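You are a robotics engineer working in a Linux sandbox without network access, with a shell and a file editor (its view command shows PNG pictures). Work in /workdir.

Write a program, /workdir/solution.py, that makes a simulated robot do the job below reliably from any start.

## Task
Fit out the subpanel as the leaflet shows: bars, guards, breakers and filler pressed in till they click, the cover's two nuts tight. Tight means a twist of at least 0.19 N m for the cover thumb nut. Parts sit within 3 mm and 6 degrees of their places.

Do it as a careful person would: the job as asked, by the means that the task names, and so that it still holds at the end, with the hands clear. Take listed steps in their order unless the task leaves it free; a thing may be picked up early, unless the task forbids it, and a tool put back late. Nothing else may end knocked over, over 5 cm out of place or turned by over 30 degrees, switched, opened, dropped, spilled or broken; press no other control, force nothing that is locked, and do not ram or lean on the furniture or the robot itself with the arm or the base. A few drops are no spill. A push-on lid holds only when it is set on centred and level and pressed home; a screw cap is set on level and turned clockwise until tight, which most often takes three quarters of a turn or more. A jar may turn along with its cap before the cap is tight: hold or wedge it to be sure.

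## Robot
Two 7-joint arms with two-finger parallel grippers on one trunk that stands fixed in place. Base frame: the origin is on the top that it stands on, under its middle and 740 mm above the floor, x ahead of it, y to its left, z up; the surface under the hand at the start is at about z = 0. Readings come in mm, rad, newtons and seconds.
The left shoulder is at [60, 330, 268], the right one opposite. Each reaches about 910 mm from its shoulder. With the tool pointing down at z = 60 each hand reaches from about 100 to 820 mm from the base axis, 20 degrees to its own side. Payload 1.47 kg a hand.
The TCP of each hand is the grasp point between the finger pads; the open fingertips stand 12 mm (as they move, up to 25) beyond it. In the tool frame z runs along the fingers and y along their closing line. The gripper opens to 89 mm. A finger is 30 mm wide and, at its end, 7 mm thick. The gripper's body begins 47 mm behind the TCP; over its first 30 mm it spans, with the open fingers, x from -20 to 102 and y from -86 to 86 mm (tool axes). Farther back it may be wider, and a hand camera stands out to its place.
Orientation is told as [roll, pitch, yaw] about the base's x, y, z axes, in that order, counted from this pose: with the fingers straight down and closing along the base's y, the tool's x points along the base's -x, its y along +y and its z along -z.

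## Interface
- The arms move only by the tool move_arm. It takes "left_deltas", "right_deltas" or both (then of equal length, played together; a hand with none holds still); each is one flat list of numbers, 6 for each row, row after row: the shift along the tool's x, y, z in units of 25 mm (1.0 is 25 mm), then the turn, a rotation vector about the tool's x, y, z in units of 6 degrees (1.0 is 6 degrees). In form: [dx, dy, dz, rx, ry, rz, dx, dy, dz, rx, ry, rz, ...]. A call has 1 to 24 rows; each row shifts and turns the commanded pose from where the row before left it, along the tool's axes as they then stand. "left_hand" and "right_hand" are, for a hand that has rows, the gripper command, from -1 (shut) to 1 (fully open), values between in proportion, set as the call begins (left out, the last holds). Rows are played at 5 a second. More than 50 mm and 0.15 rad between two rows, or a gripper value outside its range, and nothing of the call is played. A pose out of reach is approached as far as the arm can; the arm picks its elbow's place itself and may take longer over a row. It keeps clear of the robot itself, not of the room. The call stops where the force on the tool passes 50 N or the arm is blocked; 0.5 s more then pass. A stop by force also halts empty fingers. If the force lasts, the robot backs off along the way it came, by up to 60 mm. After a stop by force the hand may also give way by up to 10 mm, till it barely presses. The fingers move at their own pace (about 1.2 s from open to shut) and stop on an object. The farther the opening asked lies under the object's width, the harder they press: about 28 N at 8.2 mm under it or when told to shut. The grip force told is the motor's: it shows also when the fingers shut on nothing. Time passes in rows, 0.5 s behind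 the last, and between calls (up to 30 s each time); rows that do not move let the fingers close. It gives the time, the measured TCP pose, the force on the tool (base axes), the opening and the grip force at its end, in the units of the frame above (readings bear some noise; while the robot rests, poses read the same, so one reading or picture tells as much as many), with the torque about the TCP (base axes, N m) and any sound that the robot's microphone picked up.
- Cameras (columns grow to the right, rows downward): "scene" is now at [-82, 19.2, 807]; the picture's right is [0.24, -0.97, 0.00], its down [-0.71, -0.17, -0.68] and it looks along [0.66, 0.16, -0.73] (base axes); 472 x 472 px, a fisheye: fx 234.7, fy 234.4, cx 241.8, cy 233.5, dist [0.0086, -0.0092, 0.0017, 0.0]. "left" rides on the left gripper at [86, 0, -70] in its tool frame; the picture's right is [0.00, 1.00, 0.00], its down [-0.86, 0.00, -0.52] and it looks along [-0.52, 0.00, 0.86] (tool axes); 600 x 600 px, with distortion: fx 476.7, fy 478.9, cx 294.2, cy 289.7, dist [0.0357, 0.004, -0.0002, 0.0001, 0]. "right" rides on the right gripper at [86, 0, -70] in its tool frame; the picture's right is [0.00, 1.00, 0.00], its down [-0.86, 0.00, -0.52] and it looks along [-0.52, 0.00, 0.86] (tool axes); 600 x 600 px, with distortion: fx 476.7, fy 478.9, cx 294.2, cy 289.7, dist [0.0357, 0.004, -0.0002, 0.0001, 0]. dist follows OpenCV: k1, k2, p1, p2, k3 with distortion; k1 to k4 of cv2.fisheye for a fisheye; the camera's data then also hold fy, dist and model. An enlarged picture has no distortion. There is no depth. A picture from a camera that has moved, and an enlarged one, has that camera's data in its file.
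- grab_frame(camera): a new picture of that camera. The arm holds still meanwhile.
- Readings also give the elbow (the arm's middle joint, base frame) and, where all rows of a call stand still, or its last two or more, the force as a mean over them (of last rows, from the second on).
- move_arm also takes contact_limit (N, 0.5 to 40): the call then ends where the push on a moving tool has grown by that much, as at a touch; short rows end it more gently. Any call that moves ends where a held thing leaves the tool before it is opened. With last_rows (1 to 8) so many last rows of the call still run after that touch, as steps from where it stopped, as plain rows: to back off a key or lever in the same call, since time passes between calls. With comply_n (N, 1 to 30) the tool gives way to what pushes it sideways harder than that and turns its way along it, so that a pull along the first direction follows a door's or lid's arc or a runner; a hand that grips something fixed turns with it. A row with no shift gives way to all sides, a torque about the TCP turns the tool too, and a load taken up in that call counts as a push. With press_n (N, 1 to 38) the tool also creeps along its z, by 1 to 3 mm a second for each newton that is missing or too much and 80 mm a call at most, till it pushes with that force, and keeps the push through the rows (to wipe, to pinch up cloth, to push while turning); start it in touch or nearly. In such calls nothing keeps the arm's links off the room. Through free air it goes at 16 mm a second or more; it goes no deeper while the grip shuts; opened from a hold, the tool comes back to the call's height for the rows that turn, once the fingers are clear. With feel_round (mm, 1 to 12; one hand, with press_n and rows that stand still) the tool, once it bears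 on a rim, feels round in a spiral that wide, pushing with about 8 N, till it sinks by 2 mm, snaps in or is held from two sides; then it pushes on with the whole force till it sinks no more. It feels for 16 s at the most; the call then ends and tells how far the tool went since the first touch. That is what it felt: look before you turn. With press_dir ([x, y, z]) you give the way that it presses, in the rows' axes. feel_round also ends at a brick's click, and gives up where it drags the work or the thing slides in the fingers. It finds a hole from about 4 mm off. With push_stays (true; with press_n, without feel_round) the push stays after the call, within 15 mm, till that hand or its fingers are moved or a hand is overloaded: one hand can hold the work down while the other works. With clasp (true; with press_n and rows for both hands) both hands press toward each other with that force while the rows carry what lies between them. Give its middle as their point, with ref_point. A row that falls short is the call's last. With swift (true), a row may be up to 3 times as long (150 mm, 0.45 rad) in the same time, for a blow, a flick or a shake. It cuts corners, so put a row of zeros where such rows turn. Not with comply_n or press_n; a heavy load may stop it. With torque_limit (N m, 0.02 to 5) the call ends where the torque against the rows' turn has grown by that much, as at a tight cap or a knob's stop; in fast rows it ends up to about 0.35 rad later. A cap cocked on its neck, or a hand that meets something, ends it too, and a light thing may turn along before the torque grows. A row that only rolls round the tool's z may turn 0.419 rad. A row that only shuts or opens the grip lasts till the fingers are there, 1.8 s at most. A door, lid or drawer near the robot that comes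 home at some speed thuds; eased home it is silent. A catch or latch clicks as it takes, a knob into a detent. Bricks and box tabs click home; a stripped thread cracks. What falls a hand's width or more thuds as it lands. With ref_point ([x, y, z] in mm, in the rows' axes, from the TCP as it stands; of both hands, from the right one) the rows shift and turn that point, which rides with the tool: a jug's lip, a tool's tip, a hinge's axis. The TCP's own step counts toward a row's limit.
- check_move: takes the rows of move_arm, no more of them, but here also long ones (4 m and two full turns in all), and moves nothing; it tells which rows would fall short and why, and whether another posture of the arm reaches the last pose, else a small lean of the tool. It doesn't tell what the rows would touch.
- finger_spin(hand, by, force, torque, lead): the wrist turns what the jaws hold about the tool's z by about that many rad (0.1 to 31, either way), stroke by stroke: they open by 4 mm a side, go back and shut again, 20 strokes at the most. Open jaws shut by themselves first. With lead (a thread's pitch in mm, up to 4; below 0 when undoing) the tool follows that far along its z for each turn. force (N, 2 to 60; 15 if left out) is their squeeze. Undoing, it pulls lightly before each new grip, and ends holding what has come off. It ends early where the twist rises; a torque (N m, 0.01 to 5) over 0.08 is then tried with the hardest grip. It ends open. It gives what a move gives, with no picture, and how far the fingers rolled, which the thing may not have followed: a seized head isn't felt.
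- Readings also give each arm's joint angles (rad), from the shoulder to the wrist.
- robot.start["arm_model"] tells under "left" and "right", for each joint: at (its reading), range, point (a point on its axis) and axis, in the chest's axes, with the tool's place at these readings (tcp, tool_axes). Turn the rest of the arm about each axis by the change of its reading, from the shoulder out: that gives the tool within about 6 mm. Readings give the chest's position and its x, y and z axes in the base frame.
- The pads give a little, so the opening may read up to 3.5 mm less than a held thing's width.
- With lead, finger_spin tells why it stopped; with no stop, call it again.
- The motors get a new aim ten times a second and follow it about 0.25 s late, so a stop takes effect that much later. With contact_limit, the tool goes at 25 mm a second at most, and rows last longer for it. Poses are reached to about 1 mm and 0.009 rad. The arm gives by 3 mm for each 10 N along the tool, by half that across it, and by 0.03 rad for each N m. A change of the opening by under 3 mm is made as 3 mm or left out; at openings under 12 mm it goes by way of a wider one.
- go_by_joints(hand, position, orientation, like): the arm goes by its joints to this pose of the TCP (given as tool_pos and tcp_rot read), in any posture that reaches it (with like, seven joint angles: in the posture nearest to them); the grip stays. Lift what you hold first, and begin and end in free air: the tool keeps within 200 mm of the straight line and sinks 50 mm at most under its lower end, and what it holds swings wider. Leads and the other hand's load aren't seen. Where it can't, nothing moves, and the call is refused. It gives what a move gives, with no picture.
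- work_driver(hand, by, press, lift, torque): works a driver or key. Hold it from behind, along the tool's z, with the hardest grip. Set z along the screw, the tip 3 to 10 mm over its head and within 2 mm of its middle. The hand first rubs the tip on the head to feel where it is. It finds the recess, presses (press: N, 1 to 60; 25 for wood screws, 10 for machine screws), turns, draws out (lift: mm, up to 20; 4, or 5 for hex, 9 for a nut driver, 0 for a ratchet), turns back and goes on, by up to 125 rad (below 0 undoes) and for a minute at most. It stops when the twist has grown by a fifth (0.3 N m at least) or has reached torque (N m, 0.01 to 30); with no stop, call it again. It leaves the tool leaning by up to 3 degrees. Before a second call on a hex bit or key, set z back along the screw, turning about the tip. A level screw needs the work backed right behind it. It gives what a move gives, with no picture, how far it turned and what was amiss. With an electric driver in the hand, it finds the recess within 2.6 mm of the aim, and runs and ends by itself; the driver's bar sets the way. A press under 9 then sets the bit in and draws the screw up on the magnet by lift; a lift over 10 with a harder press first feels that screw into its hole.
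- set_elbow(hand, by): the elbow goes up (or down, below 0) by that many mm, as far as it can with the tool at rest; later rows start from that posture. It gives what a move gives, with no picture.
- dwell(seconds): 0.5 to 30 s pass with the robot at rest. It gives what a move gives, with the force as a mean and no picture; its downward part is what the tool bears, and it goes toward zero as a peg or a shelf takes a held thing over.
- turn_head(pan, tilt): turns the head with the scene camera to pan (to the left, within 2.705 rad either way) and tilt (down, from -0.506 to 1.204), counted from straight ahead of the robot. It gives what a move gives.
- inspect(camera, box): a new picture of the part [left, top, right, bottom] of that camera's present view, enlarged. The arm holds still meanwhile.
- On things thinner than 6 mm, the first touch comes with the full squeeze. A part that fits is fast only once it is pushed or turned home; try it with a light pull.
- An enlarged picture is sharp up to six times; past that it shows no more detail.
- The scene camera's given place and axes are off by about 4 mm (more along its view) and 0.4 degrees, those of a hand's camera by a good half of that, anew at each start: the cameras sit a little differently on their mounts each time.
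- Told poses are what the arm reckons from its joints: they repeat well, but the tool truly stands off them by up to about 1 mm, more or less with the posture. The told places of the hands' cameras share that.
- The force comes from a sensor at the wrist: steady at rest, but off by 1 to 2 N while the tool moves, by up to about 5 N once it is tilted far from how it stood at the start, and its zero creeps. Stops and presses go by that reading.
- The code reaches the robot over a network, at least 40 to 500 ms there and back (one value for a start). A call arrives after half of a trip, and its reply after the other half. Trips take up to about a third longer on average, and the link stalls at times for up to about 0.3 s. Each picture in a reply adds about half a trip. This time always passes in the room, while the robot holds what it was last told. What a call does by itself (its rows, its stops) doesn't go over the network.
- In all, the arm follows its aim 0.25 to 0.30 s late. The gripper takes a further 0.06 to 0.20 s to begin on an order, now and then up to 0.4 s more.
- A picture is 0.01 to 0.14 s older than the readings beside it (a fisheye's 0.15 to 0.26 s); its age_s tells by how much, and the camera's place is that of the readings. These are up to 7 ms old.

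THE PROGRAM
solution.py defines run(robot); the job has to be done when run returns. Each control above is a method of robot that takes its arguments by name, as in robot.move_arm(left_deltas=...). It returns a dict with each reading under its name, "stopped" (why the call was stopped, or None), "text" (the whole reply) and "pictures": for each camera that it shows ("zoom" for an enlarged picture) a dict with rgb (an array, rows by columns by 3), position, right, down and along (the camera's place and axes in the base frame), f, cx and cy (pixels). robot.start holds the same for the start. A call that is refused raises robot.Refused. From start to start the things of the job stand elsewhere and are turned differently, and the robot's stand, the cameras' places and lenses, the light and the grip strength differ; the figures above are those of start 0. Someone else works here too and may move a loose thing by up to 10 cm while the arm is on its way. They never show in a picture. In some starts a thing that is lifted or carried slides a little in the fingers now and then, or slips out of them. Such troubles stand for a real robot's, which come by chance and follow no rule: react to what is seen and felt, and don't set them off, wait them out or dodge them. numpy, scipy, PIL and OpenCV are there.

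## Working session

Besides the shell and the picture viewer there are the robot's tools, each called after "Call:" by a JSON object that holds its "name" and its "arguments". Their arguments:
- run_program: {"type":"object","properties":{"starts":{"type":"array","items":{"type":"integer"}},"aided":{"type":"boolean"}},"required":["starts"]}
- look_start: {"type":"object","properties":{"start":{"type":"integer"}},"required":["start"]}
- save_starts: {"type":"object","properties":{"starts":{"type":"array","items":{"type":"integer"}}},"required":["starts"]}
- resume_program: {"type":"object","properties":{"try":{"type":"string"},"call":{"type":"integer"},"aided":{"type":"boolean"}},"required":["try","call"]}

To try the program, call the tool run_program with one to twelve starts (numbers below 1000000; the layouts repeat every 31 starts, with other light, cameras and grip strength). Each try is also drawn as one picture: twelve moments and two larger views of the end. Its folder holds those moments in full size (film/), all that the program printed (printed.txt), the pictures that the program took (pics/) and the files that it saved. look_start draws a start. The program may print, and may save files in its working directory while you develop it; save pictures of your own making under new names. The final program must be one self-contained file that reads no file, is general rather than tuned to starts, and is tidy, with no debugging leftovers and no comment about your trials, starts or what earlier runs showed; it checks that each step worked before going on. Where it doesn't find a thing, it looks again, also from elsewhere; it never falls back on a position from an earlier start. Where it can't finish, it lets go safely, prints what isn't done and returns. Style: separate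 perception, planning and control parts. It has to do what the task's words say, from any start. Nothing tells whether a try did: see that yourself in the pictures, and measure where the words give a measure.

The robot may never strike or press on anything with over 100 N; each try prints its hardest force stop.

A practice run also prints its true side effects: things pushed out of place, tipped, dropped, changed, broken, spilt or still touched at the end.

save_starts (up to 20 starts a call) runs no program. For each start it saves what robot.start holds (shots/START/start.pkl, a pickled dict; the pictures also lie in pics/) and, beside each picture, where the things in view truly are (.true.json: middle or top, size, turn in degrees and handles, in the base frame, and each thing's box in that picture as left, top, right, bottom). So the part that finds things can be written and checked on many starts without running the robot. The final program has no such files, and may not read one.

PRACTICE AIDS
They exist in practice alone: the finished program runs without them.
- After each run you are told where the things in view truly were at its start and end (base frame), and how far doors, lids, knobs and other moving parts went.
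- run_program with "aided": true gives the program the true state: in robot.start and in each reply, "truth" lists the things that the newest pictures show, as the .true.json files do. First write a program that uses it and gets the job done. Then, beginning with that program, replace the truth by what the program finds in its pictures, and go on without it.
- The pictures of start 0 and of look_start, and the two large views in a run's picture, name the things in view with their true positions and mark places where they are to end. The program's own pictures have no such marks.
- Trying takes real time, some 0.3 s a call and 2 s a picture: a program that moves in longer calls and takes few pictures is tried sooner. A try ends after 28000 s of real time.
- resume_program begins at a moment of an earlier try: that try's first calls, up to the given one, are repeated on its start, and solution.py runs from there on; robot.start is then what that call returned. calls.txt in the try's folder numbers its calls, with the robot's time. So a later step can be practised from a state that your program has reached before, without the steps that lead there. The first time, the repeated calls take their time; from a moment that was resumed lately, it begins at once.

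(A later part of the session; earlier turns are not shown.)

```bash
cd /workdir; cat src/e_kinematics.py src/f_planner.py
```

```text
# =============================================================================
# Planning, part 1: the arms' kinematics
# =============================================================================

FINGERS_DOWN = np.diag([-1.0, 1.0, -1.0])  # the tool's axes at zero roll, pitch and yaw


def tool_pose(position, angles):
    return pose(position, Rotation.from_euler("xyz", angles).as_matrix() @ FINGERS_DOWN)


def tool_angles(T):
    R = T[:3, :3] @ FINGERS_DOWN
    yaw = math.atan2(R[1, 0], R[0, 0])
    rest = flat(0, 0, -yaw)[:3, :3] @ R
    return [math.atan2(-rest[1, 2], rest[1, 1]), math.atan2(-rest[2, 0], rest[0, 0]), yaw]


class Kinematics:
    def __init__(self, start, side):
        model, chest = start["arm_model"][side], np.array(start["chest position"])
        self.zero = np.array(model["at"])
        self.low, self.high = np.array(model["range"]).T + [[0.06], [-0.06]]
        self.points, self.axes = np.array(model["point"]) + chest, unit(np.array(model["axis"]))
        self.tool = pose(np.array(model["tcp"]) + chest, Rotation.from_matrix(np.transpose(model["tool_axes"])).as_matrix())
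        self.base, self.sense = self.points[0, :2], np.sign(self.axes[0, 2])
        self.cross = np.array([np.cross(np.eye(3), axis) for axis in self.axes])

    def forward(self, joints):
        """Tool poses, and each joint's point and axis, for rows of joint angles."""
        angles = np.atleast_2d(joints) - self.zero
        rotation, offset = np.tile(np.eye(3), (len(angles), 1, 1)), np.zeros((len(angles), 3))
        points, axes = [], []
        for angle, point, axis, cross in zip(angles.T[..., None, None], self.points, self.axes, self.cross):
            points.append(rotation @ point + offset)
            axes.append(rotation @ axis)
            rotation = rotation @ (np.eye(3) + np.sin(angle) * cross + (1 - np.cos(angle)) * (cross @ cross))
            offset = points[-1] - rotation @ point
        tools = np.tile(np.eye(4), (len(angles), 1, 1))
        tools[:, :3, :3], tools[:, :3, 3] = rotation @ self.tool[:3, :3], rotation @ self.tool[:3, 3] + offset
        return tools, np.stack(points, 1), np.stack(axes, 1)

    def spine(self, joints):
        """Points along the middle of the forearm, and of the wrist."""
        tools, points, axes = self.forward(joints)
        back = axes[:, 4] * np.sign(((points[:, 3] - points[:, 4]) * axes[:, 4]).sum(1))[:, None]
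        return (points[:, 4, None] + np.arange(0, 301, 50)[:, None] * back[:, None],
                tools[:, None, :3, 3] - np.arange(165, 260, 45)[:, None] * tools[:, None, :3, 2])

    def upright_posture(self, goals):
        """A first guess with the elbow up and the arm in one plane."""
        wrist = goals[:, :2, 3] - 250 * goals[:, :2, 2] - self.base
        swing = np.arctan2(wrist[:, 1], wrist[:, 0])
        yaw = np.arctan2(goals[:, 1, 0] + goals[:, 0, 1], goals[:, 0, 0] - goals[:, 1, 1])
        joints = np.tile([0, 0.2, 0, 1.9, 0, 1.05, 0], (len(goals), 1))
        joints[:, 0], joints[:, 6] = self.sense * swing, -self.sense * wrap(yaw - swing)
        return joints

    def solve(self, goals, seeds=None, rounds=40, elbow_up=True):
        """Joint angles for tool poses, and whether they reach them."""
        goals = np.reshape(goals, (-1, 4, 4))
        joints = self.upright_posture(goals) if seeds is None else np.broadcast_to(seeds, (len(goals), 7))
        for left in range(rounds, -1, -1):
            tools, points, axes = self.forward(joints)
            twist = Rotation.from_matrix(goals[:, :3, :3] @ tools[:, :3, :3].transpose(0, 2, 1)).as_rotvec()
            error = np.hstack([(goals[:, :3, 3] - tools[:, :3, 3]) / 300, twist])
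            if not left:
                return joints, norm(error) < 0.002
            slopes = np.concatenate([np.cross(axes, tools[:, None, :3, 3] - points) / 300, axes], 2)
            solver = slopes @ np.linalg.inv(slopes.transpose(0, 2, 1) @ slopes + 1e-3 * np.eye(6))
            drift = joints * [0, 0, -0.4, 0, 0, 0, 0] * (elbow_up and left > 8)
            step = drift + np.einsum("nij,nj->ni", solver, error - np.einsum("nij,ni->nj", slopes, drift))
            step *= np.minimum(1, 0.35 / np.maximum(np.abs(step).max(1, keepdims=True), 1e-9))
            joints = np.clip(joints + step, self.low, self.high)



# =============================================================================
# Planning, part 2: room for the gripper, grips, places to turn a part over, routes
# =============================================================================

Move = namedtuple("Move", "side grip opening goal final")  # goal: the thing's pose when it is let go
Route = namedtuple("Route", "lift waypoints")  # straight up to lift, then by the joints through (pose, joints)

TRUNK = 68  # how near to the axis of an arm's trunk the robot lets a gripper come

# Postures to try, counted from the upright one: with the wrist rolled, with the wrist flipped outward, with the elbow out
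POSTURES = np.array([[0] * 7] + [[s * swing, lean, s * roll, fold, s * twist, bend, s * spin] for swing, lean, roll, fold, twist, bend, spin in (
    (0, 0, 0, 0, 0.9, 0, 0), (0.9, -0.5, -0.7, 0.9, 2.6, -1.65, -2.6), (-0.63, -0.9, 0.9, 0.9, 0.6, 0, -0.54)) for s in (1, -1)])


@functools.cache
def gripper_points(*widths):
    """Points on the fingers, and on the rest of the gripper, at these openings."""
    return (surface([solid for width in widths for solid in fingers(width)], 5),
            surface([solid for width in widths for solid in hand(width)], 12))


@functools.cache
def gripper_hull(width):
    """Fewer points, for the room that the robot keeps round its gripper."""
    return surface(fingers(width) + hand(max(width, 55)), 22)


@functools.cache
def skin(kind):
    return surface(kind.shape.solids, 10)


def swept(load):
    """Points in the tool's frame that a held thing may take up if it turns a little between the pads."""
    return np.vstack([apply(about_pads(turn(Y, angle)) @ load.pose, skin(load.kind)) for angle in (-0.22, 0, 0.22)])


class Relief:
    """The height of whatever stands on each cell of the table."""

    def __init__(self, world, but=None):
        self.height = np.zeros(world.clear.shape, np.float32)
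        layers = []
        for thing in world.things:
            for solid in thing.kind.shape.solids if thing is not but else ():
                corners = apply(thing.pose, solid)
                top = corners[:, 2].max()
                if thing.kind in (LEAFLET, MAST):  # these slant
                    cloud = (corners[:, None] + np.linspace(0, 1, 60)[:, None, None, None] * (corners - corners[:, None])).reshape(-1, 3)
                    layers += [(z, cloud[cloud[:, 2] > z - 15]) for z in np.arange(top, 0, -15)]
                else:
                    layers.append((top, corners))
        for top, corners in sorted(layers, key=first):
            stamp(self.height, corners, float(top))
        for area, patch in blobs(world.strange):
            self.height[patch] = np.maximum(self.height[patch], 280 if area > 25000 else 100 if area > 6000 else 75 if area > 900 else 20)
        self.widened = {}

    def over(self, points, margin):
        """How high each point is over everything within margin mm of it sideways."""
        if margin not in self.widened:
            self.widened[margin] = widen(self.height, margin / CELL)
        return points[..., 2] - self.widened[margin][cells(points)]

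    def admits(self, tools, widths, sideways=2, below=2):
        """For each tool pose: whether the gripper, at these openings, keeps so far beside or over everything."""
        free = np.ones(len(tools), bool)
        for stride in (16, 1):
            for points, more in zip(gripper_points(*widths), (0, 4)):
                for some in np.array_split(np.nonzero(free)[0], 1 + free.sum() // (400 * stride)):
                    free[some] = self.over(apply_each(tools[some], points[::stride]), sideways + more).min(1) > below + more
        return free


@functools.cache
def all_grips(kind):
    """Every way to pinch such a thing: arrays of tool poses, widths, firmness and a number for each direction."""
    tools, widths, firmness = [], [], []
    weight = np.average([solid.mean(0) for solid in kind.shape.solids], 0, [ConvexHull(solid).volume for solid in kind.shape.solids])
    for (axis, solid), angle in itertools.product(kind.pinches, np.arange(48) * 7.5 * DEG):
        low, high, across = solid.min(0), solid.max(0), np.eye(3)[axis]
        middle, width = (low + high) / 2, high[axis] - low[axis]
        if width > WIDEST - 10:
            continue
        face = np.stack(np.meshgrid(*[[0] if k == axis else np.arange(-half + 1.5, half - 1, 1.5)
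                                      for k, half in enumerate((high - low) / 2)]), -1).reshape(-1, 3)
        ahead = apply(turn(across, angle), np.roll(across, 1))
        aside = np.cross(across, ahead)
        u, v, centre = face @ aside, face @ ahead, (weight - middle) @ np.transpose([aside, ahead])
        offsets, depths = np.arange(-45, 46, 2.5), v.min() + np.arange(3, 36, 1.5)
        beside, within = (np.abs(u - offsets[:, None]) < PAD - 1) * 1.0, (v < depths[:, None]).T * 1.0
        count = np.maximum(beside @ within, 1e-3)
        lever = np.hypot(beside * u @ within / count - centre[0], beside * v @ within / count - centre[1])
        firm = np.log(np.minimum(count * 2.25, 300) / 300) - lever / 80
        i, j = np.nonzero(count * 2.25 > 40)
        for s in SIDES:
            some = np.tile(pose(rotation=np.transpose([s * aside, s * across, ahead])), (len(i), 1, 1)).astype(np.float32)
            some[:, :3, 3] = middle + offsets[i, None] * aside + (depths[j, None] - fingertip(width)) * ahead
            tools.append(some)
            widths.append(np.full(len(i), width))
            firmness.append(firm[i, j])
    if kind is NUT:  # it can be pinched from any side
        rolls = np.float32(kind.twins[:12:2])
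        tools, widths, firmness = [roll @ some for roll in rolls for some in tools], widths * len(rolls), firmness * len(rolls)
    family = [np.full(len(some), number) for number, some in enumerate(tools)]
    return [np.concatenate(values) for values in (tools, widths, firmness, family)]


def lowest_point(T, grips, widths):
    """How high over the table the gripper's lowest corner is, for grips on a thing in this pose."""
    heights = np.zeros(len(grips))
    for width in np.unique(widths):
        corners = np.vstack(fingers(width) + [solid + (0, 0, 3) for solid in hand(min(width + 14, WIDEST))])
        up = T[2] @ grips[widths == width]
        heights[widths == width] = (up[:, :3] @ corners[ConvexHull(corners).vertices].T).min(1) + up[:, 3]
    return heights


def grip_number(kind, number):
    tools, widths, _, _ = all_grips(kind)
    return Grip(pose(tools[number, :3, 3], Rotation.from_matrix(tools[number, :3, :3]).as_matrix()), float(widths[number]))


@functools.cache
def nearly_shut(width):
    """Points on fingers that hold something of this width, each moved out by 3.5 mm."""
    points = surface(fingers(width), 2.5)
    return points + 3.5 * np.sign(points) * Y


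@functools.cache
def fits_round(kind, up, number, opening):
    """Whether the open gripper slides down past a thing that lies with this side up, and then shuts on the right faces."""
    grip = grip_number(kind, number)
    outside = apply(grip.tool, np.vstack(gripper_points(opening)))
    outside = outside[norm(np.cross(outside - kind.middle, up)) < kind.radius + 5]
    return not (kind.shape.hides(1e5 * np.array(up), outside, 2.5).any() or kind.shape.holds(apply(grip.tool, nearly_shut(grip.width)), 2.5).any())


def wander(a, b, free, allowed):
    """A path between two postures by way of random ones, grown from both ends; or None."""
    rng, trees = np.random.default_rng(0), ([[a]], [[b]])
    for k in range(800):
        mine, theirs = trees[k % 2], trees[1 - k % 2]
        path = mine[rng.integers(len(mine))]
        via = path[-1] + rng.normal(0, 0.3, 7)
        if allowed(via) and free(path[-1], via):
            mine.append(path + [via])
            other = min(theirs, key=lambda branch: norm(branch[-1] - via))
            if free(via, other[-1]):
                rest, path = (mine[-1] + other[::-1])[::-1 if k % 2 else 1], [a]
                while len(rest) > 1:  # leave out what isn't needed
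                    rest = rest[next((n for n in range(len(rest) - 1, 1, -1) if free(rest[0], rest[n])), 1):]
                    path.append(rest[0])
                return path
    return None


class Planner:
    def __init__(self, start, world):
        self.world, self.arms = world, {side: Kinematics(start, side) for side in ("left", "right")}
        self.refused = []  # (side, tool pose) that the robot would not or could not take

    # ---- reach

    def link_room(self, side, joints, relief):
        """How far the forearm and the wrist could sink."""
        forearm, wrist = self.arms[side].spine(joints)
        return np.minimum(relief.over(forearm, 56).min(1) - 62, relief.over(wrist, 46).min(1) - 52)

    def self_room(self, side, joints, width):
        """How far the forearm, the wrist and the gripper keep from the mast and from the trunks of both arms."""
        arm, other = self.arms[side], next(arm for name, arm in self.arms.items() if name != side)
        tools, pivots, axes = arm.forward(joints)
        shoulder = (pivots[:, 1] - 50 * axes[:, 1])[:, None]  # the housing that stands out beside the upper arm
        room = []
        for points, radius in ((np.hstack(arm.spine(joints)), 50), (apply_each(tools, gripper_hull(width)), 0)):
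            mast = np.hypot(points[..., 0] + (points[..., 2] - 85) / 9, points[..., 1]) - 40
            trunk = norm(points[..., :2] - other.base) - np.interp(points[..., 2] + radius, (150, 200), (TRUNK, 105))
            own = np.hypot(norm(points[..., :2] - arm.base), np.maximum(0, points[..., 2] - 268)) - (54 if radius else TRUNK)
            room.append(np.min([mast, trunk, own, norm(points - shoulder) - (56 if radius else 72)], (0, 2)) - radius)
        return np.minimum(*room)

    def off_trunks(self, tools, width):
        """How much nearer to the arms' trunks the robot would let the gripper come."""
        room = np.full(len(tools), np.inf)
        for arm in self.arms.values():
            near = norm(tools[:, :2, 3] - arm.base) < 250
            room[near] = norm(apply_each(tools[near], gripper_hull(width))[..., :2] - arm.base).min(1) - TRUNK
        return room

    def reach(self, side, tools, relief, width, rise=70):
        """Joint angles for tool poses, and how awkward each is: infinite if the arm can't go there and rise from there."""
        arm, tools = self.arms[side], np.reshape(tools, (-1, 4, 4))
        best, least = np.zeros((len(tools), 7)), np.full(len(tools), np.inf)
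        radius = norm(tools[:, :2, 3] - 150 * tools[:, :2, 2] - arm.base)
        for change in POSTURES:
            flipped = abs(change[4]) > 2
            todo = np.nonzero((least > 1.0) & (radius < 290) if flipped else np.isinf(least) & (radius < 760))[0]
            if not len(todo):
                continue
            joints, low_ok = arm.solve(tools[todo], wrap(arm.upright_posture(tools[todo]) + change), 30, not change[2])
            above, high_ok = arm.solve(raised(tools[todo], rise), joints, 8, False)
            spare = np.minimum(*(np.minimum(q - arm.low, arm.high - q).min(1) for q in (joints, above)))
            bent = np.minimum(np.abs(joints[:, 5]), np.abs(above[:, 5]))
            room = np.minimum(self.self_room(side, joints, width), self.self_room(side, above, width))
            good = low_ok & high_ok & (np.abs(above - joints).max(1) < 0.8) & (spare > 0.005)
            good &= (room > 0) & (self.link_room(side, joints, relief) > 0)
            cost = 3 * np.maximum(0, [0.4 - bent, 0.3 - spare, 0.9 - joints[:, 3], 0.5 - room / 60]).sum(0) + 0.4 * flipped
            better = good & (cost < least[todo])
            best[todo[better]], least[todo[better]] = joints[better], cost[better]
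        for other, T in self.refused:
            alike = (norm(tools[:, :3, 3] - T[:3, 3]) < (40 if norm(T[:2, 3] - arm.base) > 200 else 4)) & (np.abs(tools[:, :3, :3] - T[:3, :3]).max((1, 2)) < 0.1)
            least[alike & (other == side)] = np.inf
        return best, least

    def viewpoints(self, side, point, distance, joints, tilts=(0.0, 0.35, 0.6)):
        """Tool poses from which the hand's camera looks at a point, the handiest first."""
        relief, tools, costs = Relief(self.world), [], []
        for tilt, yaw in itertools.product(tilts, np.arange(12) * 30 * DEG):
            tool = hanging((0, 0, 0), yaw, 0.5434 - tilt)
            camera = tool @ CAMERA
            tools.append(pose(point - distance * camera[:3, 2] - camera[:3, 3]) @ tool)
            costs.append(2 * (tilt - tilts[0]) ** 2)
        tools = np.array(tools)
        postures, awkward = self.reach(side, tools, relief, WIDEST, 20)
        costs = costs + awkward + 0.1 * norm(postures - joints)
        eyes = (tools @ CAMERA)[:, None, :3, 3]
        in_sight = relief.over(point + np.linspace(0.3, 1, 30)[:, None] * (eyes - point), 30).min(1) > 0
        costs = np.where(relief.admits(tools, (WIDEST,), 12, 17), costs + 3 * ~in_sight, np.inf)
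        return [tools[k] for k in np.argsort(costs) if np.isfinite(costs[k])]

    def nearest_sides(self, point):
        return sorted(self.arms, key=lambda side: norm(point[:2] - self.arms[side].base) - 250 * (side == "left"))

    # ---- routes

    def shaft(self, side, tool, joints, width):
        """The poses straight over this one that the arm can rise through, with their joint angles."""
        tools = np.array([raised(tool, by) for by in range(0, 400, 10)])
        postures, ok = self.arms[side].solve(tools, joints, 14, False)
        room = self.self_room(side, postures, width)
        ok &= (room > min(0, room[0]) - 1) & (np.abs(np.diff(postures, axis=0, prepend=postures[:1])).max(1) < 0.25)
        return list(zip(tools, postures))[:1 + np.cumprod(ok[1:]).sum()]

    def stages(self, side, a, b):
        """Cuts a move by the joints into pieces that keep the tool near a straight line; gives their ends."""
        path = self.arms[side].forward(np.linspace(a, b, 9))[0][:, :3, 3]
        straight = norm(path - np.linspace(path[0], path[-1], 9)).max() < 120 and path[:, 2].min() > path[(0, -1), 2].min() - 25
        if straight and np.abs(b - a)[:6].max() < 1.5:
            return [b]
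        halfway = max((a + share * (b - a) for share in (0.5, 0.38, 0.62, 0.25, 0.75)), key=lambda joints: min(abs(joints[5]), 0.35))
        return self.stages(side, a, halfway) + self.stages(side, halfway, b)

    def route(self, side, tool, joints, goal, width, load=None, may_rise=True):
        """A way from a pose to somewhere straight over the goal; load: a held thing, with its pose in the tool's frame."""
        relief, arm, width = Relief(self.world), self.arms[side], 5 * round(width / 5)
        cloud = np.vstack(gripper_points(min(width + 4, WIDEST)) + ((swept(load),) if load else ()))

        def headroom(postures):
            points = apply_each(arm.forward(postures)[0], cloud)
            return np.min([relief.over(points, 14).min(1) - 15, self.link_room(side, postures, relief) - 5,
                           self.self_room(side, postures, width) - 10], 0)

        def free(a, b):
            room = headroom(np.linspace(a, b, 4 + int(np.abs(b - a).max() / 0.05)))
            return room.min() >= min(0, room[0], room[-1]) - 1

        def lifted(shaft, height):
            points = apply(shaft[0][0], cloud)
            by = max(height - points[:, 2].min(), min(130 - points[:, 2].min(), 20 - relief.over(points, 14).min()))
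            return shaft[int(np.clip(math.ceil(by / 10), 0, len(shaft) - 1))]

        targets = [target[0] for target, awkward in (self.reach(side, goal, relief, width, rise) for rise in (70, 20)) if np.isfinite(awkward[0])]
        if not targets:
            return None
        up, down = self.shaft(side, tool, joints, width)[:None if may_rise else 1], self.shaft(side, goal, targets[0], width)

        def along(path, start, end):
            stages = [stage for p, q in zip(path, path[1:]) for stage in self.stages(side, p, q)]
            return Route(start, list(zip(list(arm.forward(stages)[0][:-1]) + [end], stages)))

        for height in (80, 125, 180, 250, 320):
            (start, a), (end, b) = lifted(up, height), lifted(down, height)
            detours = [] if height < 125 else [
                np.array([(1 - share) * a[0] + share * b[0], shoulder, 0, elbow, 0, 1.0, (1 - roll) * a[6] + roll * b[6]])
                for shoulder, elbow in ((0.0, 2.0), (-0.3, 2.0), (0.1, 1.5)) for share, roll in ((0.5, 0.5), (0, 0), (1, 1), (0, 1), (1, 0))]
            for path in [[a, b]] + [[a, via, b] for via in detours]:
                if all(free(p, q) for p, q in zip(path, path[1:])):
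                    return along(path, start, end)
        (start, a), (end, b) = lifted(up, 180), lifted(down, 180)
        path = wander(a, b, free, lambda via: abs(via[5]) > 0.35 and (via > arm.low).all() and (via < arm.high).all() and headroom(via)[0] > 10)
        return path and along(path, start, end)

    # ---- moves

    def final_moves(self, kind, T, step, relief):
        """Grips that take a part from where it lies straight to its seat, the best first."""
        seat, found = self.world.box.pose @ step.seat, []
        twins = kind.twins[:len(kind.twins) // 2] if kind is NUT else kind.twins
        grips = [(twin, grip, number) for number, grip in enumerate(step.grips) for twin in twins]
        picks = np.array([T @ twin @ grip.tool for twin, grip, _ in grips])
        sets = np.array([seat @ grip.tool for grip in step.grips])
        width = step.grips[0].width
        crowded = relief.over(apply_each(sets, gripper_points(width)[1]), 4).min(1) < 2
        for extra, side in itertools.product((14, 8), self.arms):
            opening = max(width + extra, 18)
            usable = np.nonzero(relief.admits(picks, (width, opening), 4 if extra > 8 else 2))[0]
            if len(usable):
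                before, pick_cost = self.reach(side, picks[usable], relief, opening)
                after, set_cost = self.reach(side, sets, relief, width + 6)
                for k, posture, cost in zip(usable, before, pick_cost):
                    twin, grip, number = grips[k]
                    cost += set_cost[number] + 0.08 * norm(after[number] - posture) + norm(grip.tool[:2, 3]) / 40
                    if np.isfinite(cost) and not crowded[number]:
                        move = Move(side, Grip(twin @ grip.tool, width), opening, seat @ inverse(twin), True)
                        found.append((cost + (extra < 14) + 0.5 * (side == "right"), move))
        return [move for _, move in sorted(found, key=first)]

    def pickable(self, kind, T, rest, relief):
        """(cost, side, grip, opening) for grips that can take a thing where it lies and set it down in this rest."""
        tools, widths, firmness, family = all_grips(kind)
        at_pick, at_rest = T[2] @ tools, rest[2] @ tools
        keep = np.nonzero((at_pick[:, 2] < 0.01) & (at_rest[:, 2] < 0.01) & (np.abs(at_pick[:, 1]) < 0.6) & (np.abs(at_rest[:, 1]) < 0.1))[0]
        spare = np.minimum(*(lowest_point(P, tools[keep], widths[keep]) for P in (T, rest)))
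        keep, spare = keep[spare > 2.5], spare[spare > 2.5]
        costs = -firmness[keep] - 0.05 * np.minimum(spare, 8) + 0.25 * (2 + at_pick[keep, 2] + at_rest[keep, 2]) ** 2
        order = np.argsort(costs)
        order = order[np.unique(np.column_stack([family[keep[order]], np.floor(tools[keep[order], :3, 3] / 5)]), axis=0, return_index=True)[1]]
        keep, costs, options = keep[order], costs[order], []
        ups, served = [tuple(P[2, :3].round(2)) for P in (T, rest)], set()
        for width, extra in itertools.product(np.unique(widths[keep]).tolist(), (14, 8)):
            opening, found = min(width + extra, WIDEST), []
            some = np.nonzero((widths[keep] == width) & ~np.isin(family[keep], list(served)))[0]
            some = some[relief.admits(T @ tools[keep[some]], (width, opening), 4 if extra > 8 else 2)]
            aside = self.off_trunks(T @ tools[keep[some]], opening)
            some, cost = some[aside > 0], (costs[some] + np.maximum(0, 1 - aside / 15) + 0.4 * (extra < 14))[aside > 0]
            tries = Counter()
            for k in np.argsort(cost):
                number = keep[some[k]]
                tries[family[number]] += 1
                if family[number] not in served and tries[family[number]] < 25 and all(fits_round(kind, up, number, opening) for up in ups):
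                    served.add(family[number])
                    found.append((cost[k], grip_number(kind, number)))
            for side in self.arms if found else ():
                _, awkward = self.reach(side, [T @ grip.tool for _, grip in found], relief, opening)
                options += [(cost + 0.5 * more + 0.6 * (side == "right"), side, grip, opening)
                            for (cost, grip), more in zip(found, awkward) if np.isfinite(more)]
        return sorted(options, key=first)

    def places(self, side, kind, rest, grip, opening, near, relief):
        """Poses in this rest, on bare mat, in which the held thing can be set down; the best first."""
        world, base = self.world, self.arms[side].base
        held = rest @ grip.tool
        footprint = norm(apply(rest, kind.shape.corners)[:, :2]).max()
        bare = (world.clear | (relief.height == 0) & ~world.strange & (norm(CELLS - near[:2]) < kind.radius)) & (relief.height == 0)
        free = cv2.distanceTransform((widen(widen(bare, 2), -2) & world.table).astype(np.uint8), cv2.DIST_L2, 5)[::8, ::8] * CELL - footprint
        spots = np.dstack([CELLS[::8, ::8], np.zeros(free.shape)])
        distance = norm(spots[..., :2] - base)
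        usable = (free > 15) & (distance > 220) & (distance < 720) & (spots[..., 0] > 120) & world.station(spots)
        usable &= widen(world.table, -(footprint + 35) / CELL)[::8, ::8] > 0
        spots, free, distance = spots[usable], free[usable], distance[usable]
        costs = (norm(spots - near) + norm(spots - world.box.pose[:3, 3])) / 700
        costs += np.maximum(0, [(45 - free) / 30, (distance - 600) / 150, (300 - distance) / 100, (280 - spots[:, 0]) / 120]).sum(0)
        yaws = np.arange(24) * 15 * DEG
        costs = costs[:, None] + np.zeros(len(yaws))
        if held[2, 2] > -0.75:  # a tool that lies nearly level has to point away from the shoulder
            turned = np.abs(wrap(heading(held[:3, 2]) + yaws - np.arctan2(*(spots[:, :2] - base).T[::-1])[:, None]))
            costs += np.where((turned < 110 * DEG) & (distance[:, None] > 330), np.maximum(0, 520 - distance[:, None]) / 150, np.inf)
        order = np.argsort(costs, None)[:np.isfinite(costs).sum()]
        for batch in np.array_split(order, 1 + len(order) // 500) if len(order) else ():
            i, j = np.unravel_index(batch, costs.shape)
            goals = np.array([flat(*spots[a, :2], yaws[b]) for a, b in zip(i, j)]) @ rest
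            roomy = np.nonzero(relief.admits(goals @ grip.tool, (grip.width, opening), 8))[0]
            if len(roomy):
                _, awkward = self.reach(side, goals[roomy] @ grip.tool, relief, opening)
                for k in np.argsort(costs[i, j][roomy] + awkward)[:np.isfinite(awkward).sum()]:
                    yield goals[roomy[k]]

    def moves(self, thing, step):
        """First moves of the ways to bring a part to its seat, the shortest ways first."""
        kind, relief = thing.kind, Relief(self.world, thing)
        rests = {tuple((rest @ twin)[2, :3].round()): (number, rest @ twin)
                 for number, rest in enumerate(kind.rests) for twin in kind.twins[::-(-len(kind.twins) // 4)]}.values()
        failures = Counter()  # how often a rest has led nowhere with so many moves left

        @functools.cache
        def options(key):
            T = np.reshape(key, (4, 4))
            found = [(cost + 0.3 * (number > 0) + 0.3 * (number == kind.rest_of(T)), number, rest, *way)
                     for number, rest in rests for cost, *way in self.pickable(kind, T, rest, relief)[:6]]
            return sorted(found, key=first)

        def search(T, left):
            if not left:
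                yield from self.final_moves(kind, T, step, relief)
                return
            patience = 24 if left == 1 else 3
            for _, number, rest, side, grip, opening in options(tuple(T.flat)):
                tried, places = [], self.places(side, kind, rest, grip, opening, apply(T, kind.middle), relief)
                for goal in places if failures[number, left] < patience else ():
                    if failures[number, left] >= patience or len(tried) >= patience / 2:
                        break
                    if all(norm(goal[:3, 3] - other[:3, 3]) > 80 or np.abs(goal - other)[:3, :3].max() > 0.4 for other in tried):
                        tried.append(goal)
                        if next(search(goal, left - 1), None):
                            yield Move(side, grip, opening, goal, False)
                        else:
                            failures[number, left] += 1

        for detours in range(4):
            yield from search(thing.pose, detours)
```

```bash
cd /workdir; cat src/g_control.py src/h_scout.py
```

```text
# =============================================================================
# Control: the arms' moves, grips and pictures
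# =============================================================================


GIVE, SKEW = 0.55, 0.35  # how far the arm gives, in mm for each newton, and what share of that it goes astray


class Setback(Exception):
    """Something went otherwise than planned; where is the spot that needs a new look, if any."""

    def __init__(self, reason, where=None):
        super().__init__(reason)
        self.where = where


class Arm:
    def __init__(self, robot, side):
        self.robot, self.side = robot, side
        self.mount, self.calibrated = np.eye(4), False
        self.base = np.array(robot.start["arm_model"][side]["point"][0][:2])
        self.clicked, self.tare = False, np.zeros(3)
        self._note(robot.start)
        self.aim = self.tool  # the commanded pose, from which the rows of a move count

    def _note(self, reply):
        def reading(name):
            return reply[f"{self.side}_{name}"]
        self.tool = tool_pose(reading("tool_pos"), reading("tcp_rot"))
        self.joints, self.width = np.array(reading("joint angles")), reading("width")
        self.force, self.torque = np.array(reading("ft_force")), np.array(reading("torque"))
        self.stopped, self.text = reply["stopped"] or "", reply["text"]
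        self.clicked |= "snap" in str(reply.get("heard"))

    def _call(self, control, **arguments):
        try:
            self._note(getattr(self.robot, control)(**arguments))
        except self.robot.Refused as refusal:
            self.stopped = ""
            raise Setback(f"the robot refused a move: {refusal}") from None

    def _play(self, rows, width=None, **options):
        if width is not None:
            options[f"{self.side}_hand"] = float(np.clip(2 * width / WIDEST - 1, -1, 1))
        options = {name: value for name, value in options.items() if value is not None}
        self._call("move_arm", **{f"{self.side}_deltas": np.ravel(rows).tolist()}, **options)

    def _rows(self, goal, step, swing=0.1):
        """Rows that lead straight to a pose."""
        change = inverse(self.aim) @ goal
        twist = rotvec(change)
        count = max(1, math.ceil(max(norm(change[:3, 3]) / step, norm(twist) / swing)))
        return [[*Rotation.from_rotvec(-twist * k / count).apply(change[:3, 3] / count / 25), *(twist / count / (6 * DEG))]
                for k in range(count)]

    def _check_arrival(self, goal):
        miss = norm(self.tool[:3, 3] - goal[:3, 3])
        self.aim = goal if miss < 3 and not self.stopped else self.tool
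        if self.stopped:
            raise Setback(self.stopped, self.tool[:3, 3])
        if miss > 8:
            raise Setback(f"a move fell short by {miss:.0f} mm")

    def _verdict(self, goal):
        try:
            return self.robot.check_move(**{f"{self.side}_deltas": np.ravel(self._rows(goal, 100, 0.5)).tolist()})["text"]
        except self.robot.Refused:
            return ""

    def can_reach(self, goal):
        """Whether the robot would go straight to this pose."""
        return "every row is in reach" in self._verdict(goal)

    def can_take(self, goal):
        """Whether the robot has any posture for this pose."""
        return "no clear posture" not in self._verdict(goal)

    def line(self, goal, step=25.0, touch=None):
        """Goes straight to a pose. With touch, it stops where it meets so many newtons, and tells whether it did."""
        rows = self._rows(goal, step)
        for k in range(0, len(rows), 24):
            self._play(rows[k:k + 24], contact_limit=touch)
            if self.stopped:
                break
        if touch and "as much as was asked" in self.stopped:
            way = unit(goal[:3, 3] - self.aim[:3, 3])
            self.aim = pose(self.aim[:3, 3] + way * (way @ (self.tool[:3, 3] - self.aim[:3, 3])), goal[:3, :3])
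            return True
        self._check_arrival(goal)
        return False

    def rise(self, by, **options):
        return self.line(raised(self.aim, by), **options)

    def sink(self, goal):
        """Sinks through what should be free air."""
        if self.line(goal, 5, 8):
            self.rise(30)
            raise Setback("something is in the way", goal[:3, 3])

    def swing(self, goal, joints):
        """Goes by the joints to a pose, in the posture nearest to these angles; failing that, straight."""
        try:
            self._call("go_by_joints", hand=self.side, position=goal[:3, 3].tolist(), orientation=tool_angles(goal), like=joints.tolist())
        except Setback:
            if not self.can_reach(goal):
                raise
            self.line(goal)
        self._check_arrival(goal)

    def grip(self, width):
        self._play([[0] * 6], width)

    def settle(self, goal):
        """Goes to a pose, and makes up for what the readings show it to be off sideways."""
        self.line(goal)
        for _ in range(2):
            miss = (goal - self.tool)[:2, 3]
            if norm(miss) > 0.3:
                self.line(shift(*miss) @ self.aim)

    def press(self, forces):
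        """Leans on what the tool touches with each of these forces in turn, straight down, till it clicks."""
        outward = np.append(unit(self.tool[:2, 3] - self.base), 0)
        give = GIVE * (np.eye(3) + SKEW * (np.outer(outward, Z) + np.outer(Z, outward)))
        for force in forces:
            if not self.clicked:
                goal = pose(-give @ (force * Z - self.force + self.tare)) @ self.aim
                self._play(self._rows(goal, 3))
                self.aim = self.tool if self.stopped else goal
        relaxed = pose(self.tool[:3, 3], self.aim[:3, :3])
        self._play(self._rows(relaxed, 10))
        self.aim = self.tool if self.stopped else relaxed

    def touch(self, goal, step, force):
        """Goes slowly toward a pose till it meets something; tells whether it did."""
        self.tare, self.clicked = self.force, False
        return self.line(goal, step, force)

    def spin(self, by, **options):
        self._call("finger_spin", hand=self.side, by=by, **options)
        self.aim = self.tool

    def picture(self, box=(5, 5, 595, 595)):
        reply = self.robot.inspect(camera=self.side, box=[int(value) for value in box])
        return View(reply["pictures"]["zoom"], self.side, self.mount)


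class Body:
    """Both arms, moved one at a time along planned routes."""

    def __init__(self, robot, planner):
        self.planner, self.arms = planner, {side: Arm(robot, side) for side in planner.arms}
        self.load = None  # a thing in the working hand, with its pose in the tool's frame

    def parking(self, side):
        base = self.planner.arms[side].base
        return hanging((base[0], base[1] + math.copysign(500, base[1]), 380), math.copysign(math.pi / 2, base[1]))

    def park(self, arm):
        if norm(arm.tool[:3, 3] - self.parking(arm.side)[:3, 3]) > 30:
            self.planner.refused[:] = [entry for entry in self.planner.refused if entry[1][2, 3] < 370]
            self.travel(arm, self.parking(arm.side))

    def use(self, side):
        """This arm, with the other out of its way."""
        for arm in self.arms.values():
            if arm.side != side:
                self.park(arm)
        return self.arms[side]

    def travel(self, arm, goal, width=None, may_rise=True):
        """Brings the tool to a free place straight over a pose that it can reach from there, with the fingers at this opening."""
        route = self.planner.route(arm.side, arm.aim, arm.joints, goal, width or arm.width, self.load, may_rise)
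        if route and route.lift[2, 3] > arm.aim[2, 3] + 1:
            try:
                arm.line(route.lift)
            except Setback:
                if arm.stopped:
                    raise
                return self.travel(arm, goal, width, False)
        try:
            if route is None:
                raise Setback("there is no route")
            if width and abs(width - arm.width) > 3:
                arm.grip(width)
            for waypoint in route.waypoints:
                arm.swing(*waypoint)
            if arm.aim[2, 3] > goal[2, 3] + 1 and not arm.can_reach(goal):
                raise Setback("a pose is out of reach")
        except Setback as setback:
            if setback.where is None:
                self.planner.refused.append((arm.side, goal))
            raise

# =============================================================================
# Looking: where to point the cameras, and when
# =============================================================================


@functools.cache
def finger_shape(width):
    return Shape(fingers(width) + hand(width)[:2], piece=100.0)


class Scout:
    def __init__(self, body):
        self.body, self.planner, self.world = body, body.planner, body.planner.world

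    def view(self, arm, *box):
        """A picture, with all that is known to hide things in it."""
        view, load = arm.picture(*box), self.body.load
        view.blockers = [(finger_shape(round(arm.width)), view.tool)] + [(t.kind.shape, t.pose) for t in self.world.things if not t.loose]
        if load:
            view.blockers.append((load.kind.shape, view.tool @ load.pose))
        return view

    def closer(self, arm, view, point, reach=80.0):
        """An enlarged picture of what lies within reach of a point."""
        half = np.clip(reach * view.f / apply(inverse(view.pose), point)[2], 50, 295)
        middle = np.clip(view.project(point), half + 2, 598 - half)
        return self.view(arm, (*(middle - half), *(middle + half)))

    def aim(self, point, distance, sides=None, choose=lambda tools: tools, **options):
        """Points a hand's camera at a spot, and gives that arm."""
        for side in sides or self.planner.nearest_sides(point):
            for tool in choose(self.planner.viewpoints(side, point, distance, self.body.arms[side].joints, **options))[:3]:
                try:
                    arm = self.body.use(side)
                    self.body.travel(arm, tool, WIDEST)
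                    if arm.aim[2, 3] > tool[2, 3] + 1:
                        arm.line(tool)
                    return arm
                except Setback:
                    continue
        raise Setback("no camera gets a view of the place")

    def sweep(self):
        """Finders for pictures from high over the whole table."""
        for arm in self.body.arms.values():
            arm.rise(max(0, 420 - arm.aim[2, 3]))
        finders = []
        for side, headings in (("right", (35, -10)), ("left", (-75, -25, 25, 65, 105))):
            arm = self.body.use(side)
            for angle in np.multiply(headings, DEG):
                tool = hanging((0, 0, 0), angle, 0.5434)
                eye = apply(flat(*self.planner.arms[side].base, angle), (400, 0, 540))
                try:
                    self.body.travel(arm, pose(eye - (tool @ CAMERA)[:3, 3]) @ tool)
                    finders.append(self.world.read(self.view(arm)))
                except Setback:
                    continue
        return finders

    def survey(self):
        """Finds the box, the leaflet and the cover, and notes where else something stands."""
        world, finders = self.world, self.sweep()
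        world.box = world.find_large(BOX, finders)
        if not world.box:
            raise Setback("the subpanel isn't in sight")
        leaflet = world.find_large(LEAFLET, finders, world.box.pose @ shift(y=300))
        for reach in (25, 5) if leaflet else ():  # in one picture alone, its print passes for its edge
            leaflet.pose = fit_on_table([finder.view for finder in finders], LEAFLET, leaflet.pose, reach)[0]
        world.find_large(COVER, finders)
        for finder in finders:
            world.update(finder)

    def calibrate(self, side):
        """Measures how a hand's camera sits on its mount, by the box as seen from several sides."""
        arm, world, views = self.body.arms[side], self.world, []
        if arm.calibrated:
            return

        def most_different(tools):
            return sorted(tools, key=lambda tool: -min((norm(rotvec(inverse(view.tool) @ tool)) for view in views), default=0))
        for tilt in (0.0, 0.5, 0.2, 0.55):
            try:
                self.aim(apply(world.box.pose, (0, 0, 30)), 340, [side], most_different, tilts=(tilt,))
                views.append(self.view(arm))
            except Setback:
                continue
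        if len(views) < 2:
            raise Setback("the box can't be seen from enough sides")
        change, mount, match = calibrate(views, [world.box] + world.fitted)
        if match.support < 0.2:
            raise Setback("the box doesn't look as expected")
        if not any(other.calibrated for other in self.body.arms.values()):
            world.box.pose = change @ world.box.pose
        arm.mount, arm.calibrated = mount, True

    def look(self, point, distance=330.0, doubted=()):
        """Brings what is known round a spot up to date, finding the doubted things anew; gives the arm and its picture."""
        sides = [side for side in self.planner.nearest_sides(point) if self.planner.viewpoints(side, point, distance, np.zeros(7))]
        if not sides:
            raise Setback("no camera gets a view of the place")
        self.calibrate(sides[0])
        arm = self.aim(point, distance, sides)
        view = self.view(arm)
        self.world.things[:] = [thing for thing in self.world.things if thing not in doubted]
        self.world.update(self.world.read(view), functools.partial(self.closer, arm, view))
        return arm, view

    def explore(self, enough):
        """Looks where parts may lie, till enough() is true."""
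        visited = []
        while not enough() and len(visited) < 25:
            spot = self.world.unexplored(visited)
            if spot is None:
                break
            visited.append(spot)
            try:
                self.look(spot, 380)
            except Setback:
                continue
        return enough()

    def search(self, kind):
        """Looks for a part that isn't where it was: first nearby, then over the whole table again."""
        if not self.explore(lambda: self.world.of_kind(kind)):
            self.world.forget(self.world.box.middle, math.inf)
            for finder in self.sweep():
                self.world.update(finder)
            if not self.explore(lambda: self.world.of_kind(kind)):
                raise Setback("the part isn't in sight")

    def review(self, point):
        """A new look round a spot where something went amiss, and a close one at each part there."""
        world, point = self.world, np.append(point[:2], 10)
        covers = [thing for thing in world.of_kind(COVER) if norm(thing.middle - point) < 120]
        world.forget(point, 140)
        arm, view = self.look(point, 480 if covers else 330, covers)
        for thing in [t for t in world.things if t.loose and t.kind in PARTS and norm(t.middle - point) < 70 and world.on_mat(t)]:
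            kind = thing.kind
            finder = world.enlarged(self.closer(arm, view, thing.middle, kind.radius + 20), thing)
            found = finder.identify(finder.view.project(thing.middle), PARTS, [(kind, kind.rest_of(thing.pose))])
            merit, seen = max([finder.rate(kind, thing.pose)] + [(found[0] - 0.02, found[1])] * bool(found), key=first)
            thing.kind, thing.pose = seen.kind, seen.pose
            if merit < 0.1:
                world.things.remove(thing)

    def confirm(self, arm, thing):
        """From just over a thing: its pose as this arm sees it, or None if it lies so differently that a new plan is due."""
        kind, view = thing.kind, self.view(arm)
        merit, change = fit_lying(view, kind, thing.pose, 6)
        if merit < 0.55:
            merit, change = max((merit + 0.05, change), fit_lying(view, kind, thing.pose, 20), key=first)
        flipped = False
        for flip in kind.flips:
            other, more = fit_lying(view, kind, change @ thing.pose @ flip, 3)
            if other > merit + 0.015:
                merit, change, flipped, thing.pose = other, more @ change, True, thing.pose @ flip
        if merit < 0.42:
            if not self.world.on_mat(thing):
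                self.world.things.remove(thing)
            raise Setback("the part has moved", thing.middle)
        seen, moved = change @ thing.pose, norm(apply(change @ thing.pose - thing.pose, kind.shape.corners)).max()
        thing.pose = flat(*(seen[:2, 3] - thing.pose[:2, 3]), 0) @ pose(thing.pose[:3, 3], (flat(0, 0, rotvec(change)[2]) @ thing.pose)[:3, :3])
        thing.kind = Finder(view, self.world.mats[arm.side]).best_sort(kind, seen, 6)
        return None if flipped or moved > 12 or thing.kind is not kind else seen

    def locate(self, arm, thing, seat):
        """How far a thing that was let go stands off its seat; its pose is brought up to date."""
        kind = thing.kind
        spread = (0.4, 0.4, 3, 0.003, 0.003, 1e-4) if kind is NUT else (2, 2, 3, 3 / kind.radius, 3 / kind.radius, 2 / kind.radius)
        change, match = fit_near(self.view(arm), [Thing(kind, seat)], apply(seat, kind.middle), spread, 8)
        if match.support < 0.3:
            return math.inf
        thing.pose = change @ thing.pose
        return norm(apply(change @ seat - seat, kind.shape.corners)).max()
```

```bash
cd /workdir; cat src/i_handling.py src/j_job.py
```

```text
# =============================================================================
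# Handling: taking a part, setting it down, and fitting it
# =============================================================================


FORCES = (12, 22, 31, 39, 46)  # the steps by which a push grows till a part clicks
TIGHT = 0.26  # the twist for a nut, in N m: well over the 0.19 asked


class Handler:
    """Carries out one planned move of one thing."""

    def __init__(self, scout, thing, move):
        self.scout, self.body, self.world = scout, scout.body, scout.world
        self.thing, self.kind, self.move = thing, thing.kind, move
        self.arm = self.body.use(move.side)

    def pick(self):
        """Takes the thing; or leaves it and says no, if it lies otherwise than the plan supposed."""
        arm, thing, grip, opening = self.arm, self.thing, self.move.grip, self.move.opening
        self.body.travel(arm, thing.pose @ grip.tool, opening)
        tips = apply(thing.pose @ grip.tool, gripper_points(opening)[0])
        height = apply(thing.pose, self.kind.shape.corners)[:, 2].max() + 10 - tips[:, 2].min()
        arm.sink(raised(thing.pose @ grip.tool, height))
        seen = self.scout.confirm(arm, thing)
        if seen is None:
            return False
        arm.line(raised(seen @ grip.tool, height))
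        arm.sink(seen @ grip.tool)
        arm.grip(max(0, grip.width - 12))
        if not self.holds():
            arm.grip(opening)
            arm.rise(height)
            self.body.planner.refused.append((arm.side, seen @ grip.tool))
            raise Setback("the fingers didn't shut on the part", thing.middle)
        self.world.things.remove(thing)
        self.body.load = Thing(self.kind, inverse(grip.tool))
        return True

    def holds(self):
        return -4.5 < self.arm.width - self.move.grip.width < 2.5

    def hover(self, goal):
        """Brings the load just over all that is near its goal, and sees how it sits in the fingers.

        Gives the picture, the height, and how far the load has slid: infinite if it can't be made out.
        """
        arm, load = self.arm, self.body.load
        tool = goal @ inverse(load.pose)
        height = max(12, 6 - Relief(self.world).over(apply(tool, swept(load)), 6).min())
        if norm(arm.aim[:2, 3] - tool[:2, 3]) > 15 or norm(rotvec(inverse(arm.aim) @ tool)) > 0.4:
            self.body.travel(arm, tool)
        arm.sink(raised(tool, height))
        if not self.holds():
            raise Setback("the part has left the fingers", arm.tool[:3, 3])
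        view = self.scout.view(arm)
        for reach in (6, 15):
            held, match = fit_in_hand(view, self.kind, load.pose, reach)
            if match.support > 0.4:
                slide, load.pose = norm(apply(held - load.pose, self.kind.shape.corners)).max(), held
                return view, height, slide
        return view, height, math.inf

    def let_go(self, opening, T):
        self.thing, self.body.load = Thing(self.kind, T), None
        self.world.things.append(self.thing)
        self.arm.grip(opening)

    def set_down(self, goal):
        arm = self.arm
        seen = self.hover(goal)[2] < math.inf
        tool = goal @ inverse(self.body.load.pose)
        if seen:
            arm.sink(raised(tool, 6))
        arm.touch(raised(tool, -3), 1.5, 3)
        self.let_go(self.move.opening, goal)
        arm.rise(15, step=5)

    def put_back(self):
        """After a setback: gets the hand empty, with its load back where it came from. Tells whether it was still held."""
        self.arm.grip(max(0, self.move.grip.width - 12))
        if not self.holds():
            self.body.load = None
            self.world.forget(self.arm.tool[:3, 3], 150)
            return False
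        self.set_down(self.thing.pose)
        return True

    def fit(self):
        """Sets the load on its seat and makes it fast there."""
        arm = self.arm
        for miss in ((0, 0), (0, 0), (1.2, 0), (-1.2, 0), (0, 1.2), (0, -1.2)):
            seat, above = self.set_on_seat(miss)
            if seat is not None:
                self.make_fast(seat)
            if not self.body.load:
                break
            arm.rise(above[2, 3] - arm.aim[2, 3], step=8)
        if self.thing.loose:
            raise Setback("the part doesn't go home")

    def set_on_seat(self, miss):
        """Lowers the load till it rests. Gives the seat's pose as this arm sees it (None if the load stays high) and the pose above."""
        arm, world, goal = self.arm, self.world, self.move.goal
        view, height, slide = self.hover(goal)
        if slide > 6:
            view, height, slide = self.hover(goal)
        if slide == math.inf:
            raise Setback("the part can't be made out between the fingers")
        seat = fit_box(view, [world.box] + world.fitted, goal[:3, 3])[0] @ goal
        tool = shift(*miss) @ seat @ inverse(self.body.load.pose)
        arm.settle(raised(tool, height))
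        arm.touch(raised(tool, -3), 3, 4)
        return seat if arm.tool[2, 3] - tool[2, 3] < (10 if self.kind is NUT else 4.5) else None, raised(tool, height)

    def make_fast(self, seat):
        """Presses or screws the load home. A part that doesn't click is kept in the fingers where they can press it."""
        arm, kind = self.arm, self.kind
        if kind is NUT:
            self.screw_down(seat)
        elif kind is COVER:
            self.release(False)
            self.note(self.scout.locate(arm, self.thing, seat) < 6)
        elif kind in BARS or kind is GUARD:  # these would slide in the fingers under the whole push
            arm.press(FORCES[:1])
            self.release(arm.clicked)
            if self.thing.loose:
                self.press_on_top(seat)
        else:
            arm.press(FORCES)
            if arm.clicked:
                self.release(True)

    def note(self, home):
        if home:
            self.thing.loose, self.thing.pose = False, self.move.goal
            self.world.fitted.append(self.thing)

    def release(self, home):
        self.let_go(self.move.grip.width + 6, self.move.goal)
        self.note(home)
        self.arm.rise(22, step=8)

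    def press_on_top(self, seat):
        arm = self.arm
        top = hanging(apply(seat, (0, 0, self.kind.shape.high[2] + fingertip(0))), heading(arm.aim[:, 0]))
        arm.grip(0)
        arm.line(raised(top, 6))
        arm.touch(raised(top, -3), 1.5, 3)
        arm.press(FORCES)
        self.note(arm.clicked)
        arm.rise(15, step=8)
        if self.thing.loose:
            self.scout.locate(arm, self.thing, seat)

    def screw_down(self, seat):
        arm, width = self.arm, self.move.grip.width
        self.let_go(width + 8, self.move.goal)
        arm.settle(hanging(apply(seat, (0, 0, 9.5 + fingertip(width))), heading(arm.aim[:, 0])))
        for _ in range(6):
            arm.spin(31, force=15, torque=TIGHT, lead=1.0)
            if arm.stopped:
                break
        tight = "torque asked for" in arm.stopped
        arm.rise(22, step=8)
        self.note(self.scout.locate(arm, self.thing, seat) < 2.5 and tight)

# =============================================================================
# The job: fetch each part, turn it upright where need be, and fit it
# =============================================================================


class Job:
    def __init__(self, robot):
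        feet = [Thing(COLUMN, shift(*model["point"][0][:2]), False) for model in map(robot.start["arm_model"].get, ("left", "right"))]
        self.world = World(feet + [Thing(MAST, shift(), False)])
        self.planner = Planner(robot.start, self.world)
        self.body = Body(robot, self.planner)
        self.scout = Scout(self.body)
        self.todo = leaflet_steps()

    def prepare(self):
        self.scout.survey()
        self.scout.calibrate("left")
        wanted = Counter(step.kind for step in self.todo)
        self.scout.explore(lambda: all(len(self.world.of_kind(kind)) >= count for kind, count in wanted.items()))

    def work(self):
        while self.todo:
            self.do(self.todo[0])
            self.todo.pop(0)

    def leave(self):
        for arm in self.body.arms.values():
            try:
                self.body.park(arm)
            except Setback as setback:
                print(f"The {arm.side} arm stays where it is: {setback}")
        for step in self.todo:
            print(f"Not done: {step.name}")

    def do(self, step):
        """Works at one step till its part is fast."""
        doubt, setbacks, fitted = None, 0, len(self.world.fitted)
        self.planner.refused.clear()
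        for _ in range(24):
            try:
                spot, doubt = doubt, None
                if spot is not None:
                    self.scout.review(spot)
                self.advance(step)
            except Setback as setback:
                print(f"{step.name}: {setback}")
                doubt, setbacks = setback.where, setbacks + 1
            if len(self.world.fitted) > fitted:
                return
            if setbacks > 6 or self.body.load:
                break
        raise Setback(f"giving up on the {step.name}")

    def advance(self, step):
        """Makes one move with the step's part."""
        self.scout.search(step.kind)
        thing, move = self.choose(step)
        self.scout.calibrate(move.side)
        handler = Handler(self.scout, thing, move)
        if not handler.pick():
            return
        try:
            handler.fit() if move.final else handler.set_down(move.goal)
        except Setback as setback:
            if self.body.load and not handler.put_back():
                raise Setback("the part slipped out of the fingers", handler.arm.tool[:3, 3]) from setback
            raise

    def choose(self, step):
        """A part for the step, and the best planned move with it whose poses the robot can take."""
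        kind = step.kind
        for thing in sorted(self.world.of_kind(kind), key=lambda t: norm(t.middle - self.world.box.middle) + 1000 * (kind.rest_of(t.pose) > 0)):
            for move in itertools.islice(self.planner.moves(thing, step), 12):
                arm = self.body.use(move.side)
                beyond = [T @ move.grip.tool for T in (thing.pose, move.goal) if not arm.can_take(T @ move.grip.tool)]
                if not beyond:
                    return thing, move
                self.planner.refused += [(move.side, tool) for tool in beyond]
        raise Setback("there is no way to take the part", thing.middle)


def run(robot):
    job = Job(robot)
    try:
        job.prepare()
        job.work()
    except Setback as setback:
        print(f"Stopped: {setback}")
    finally:
        job.leave()
```

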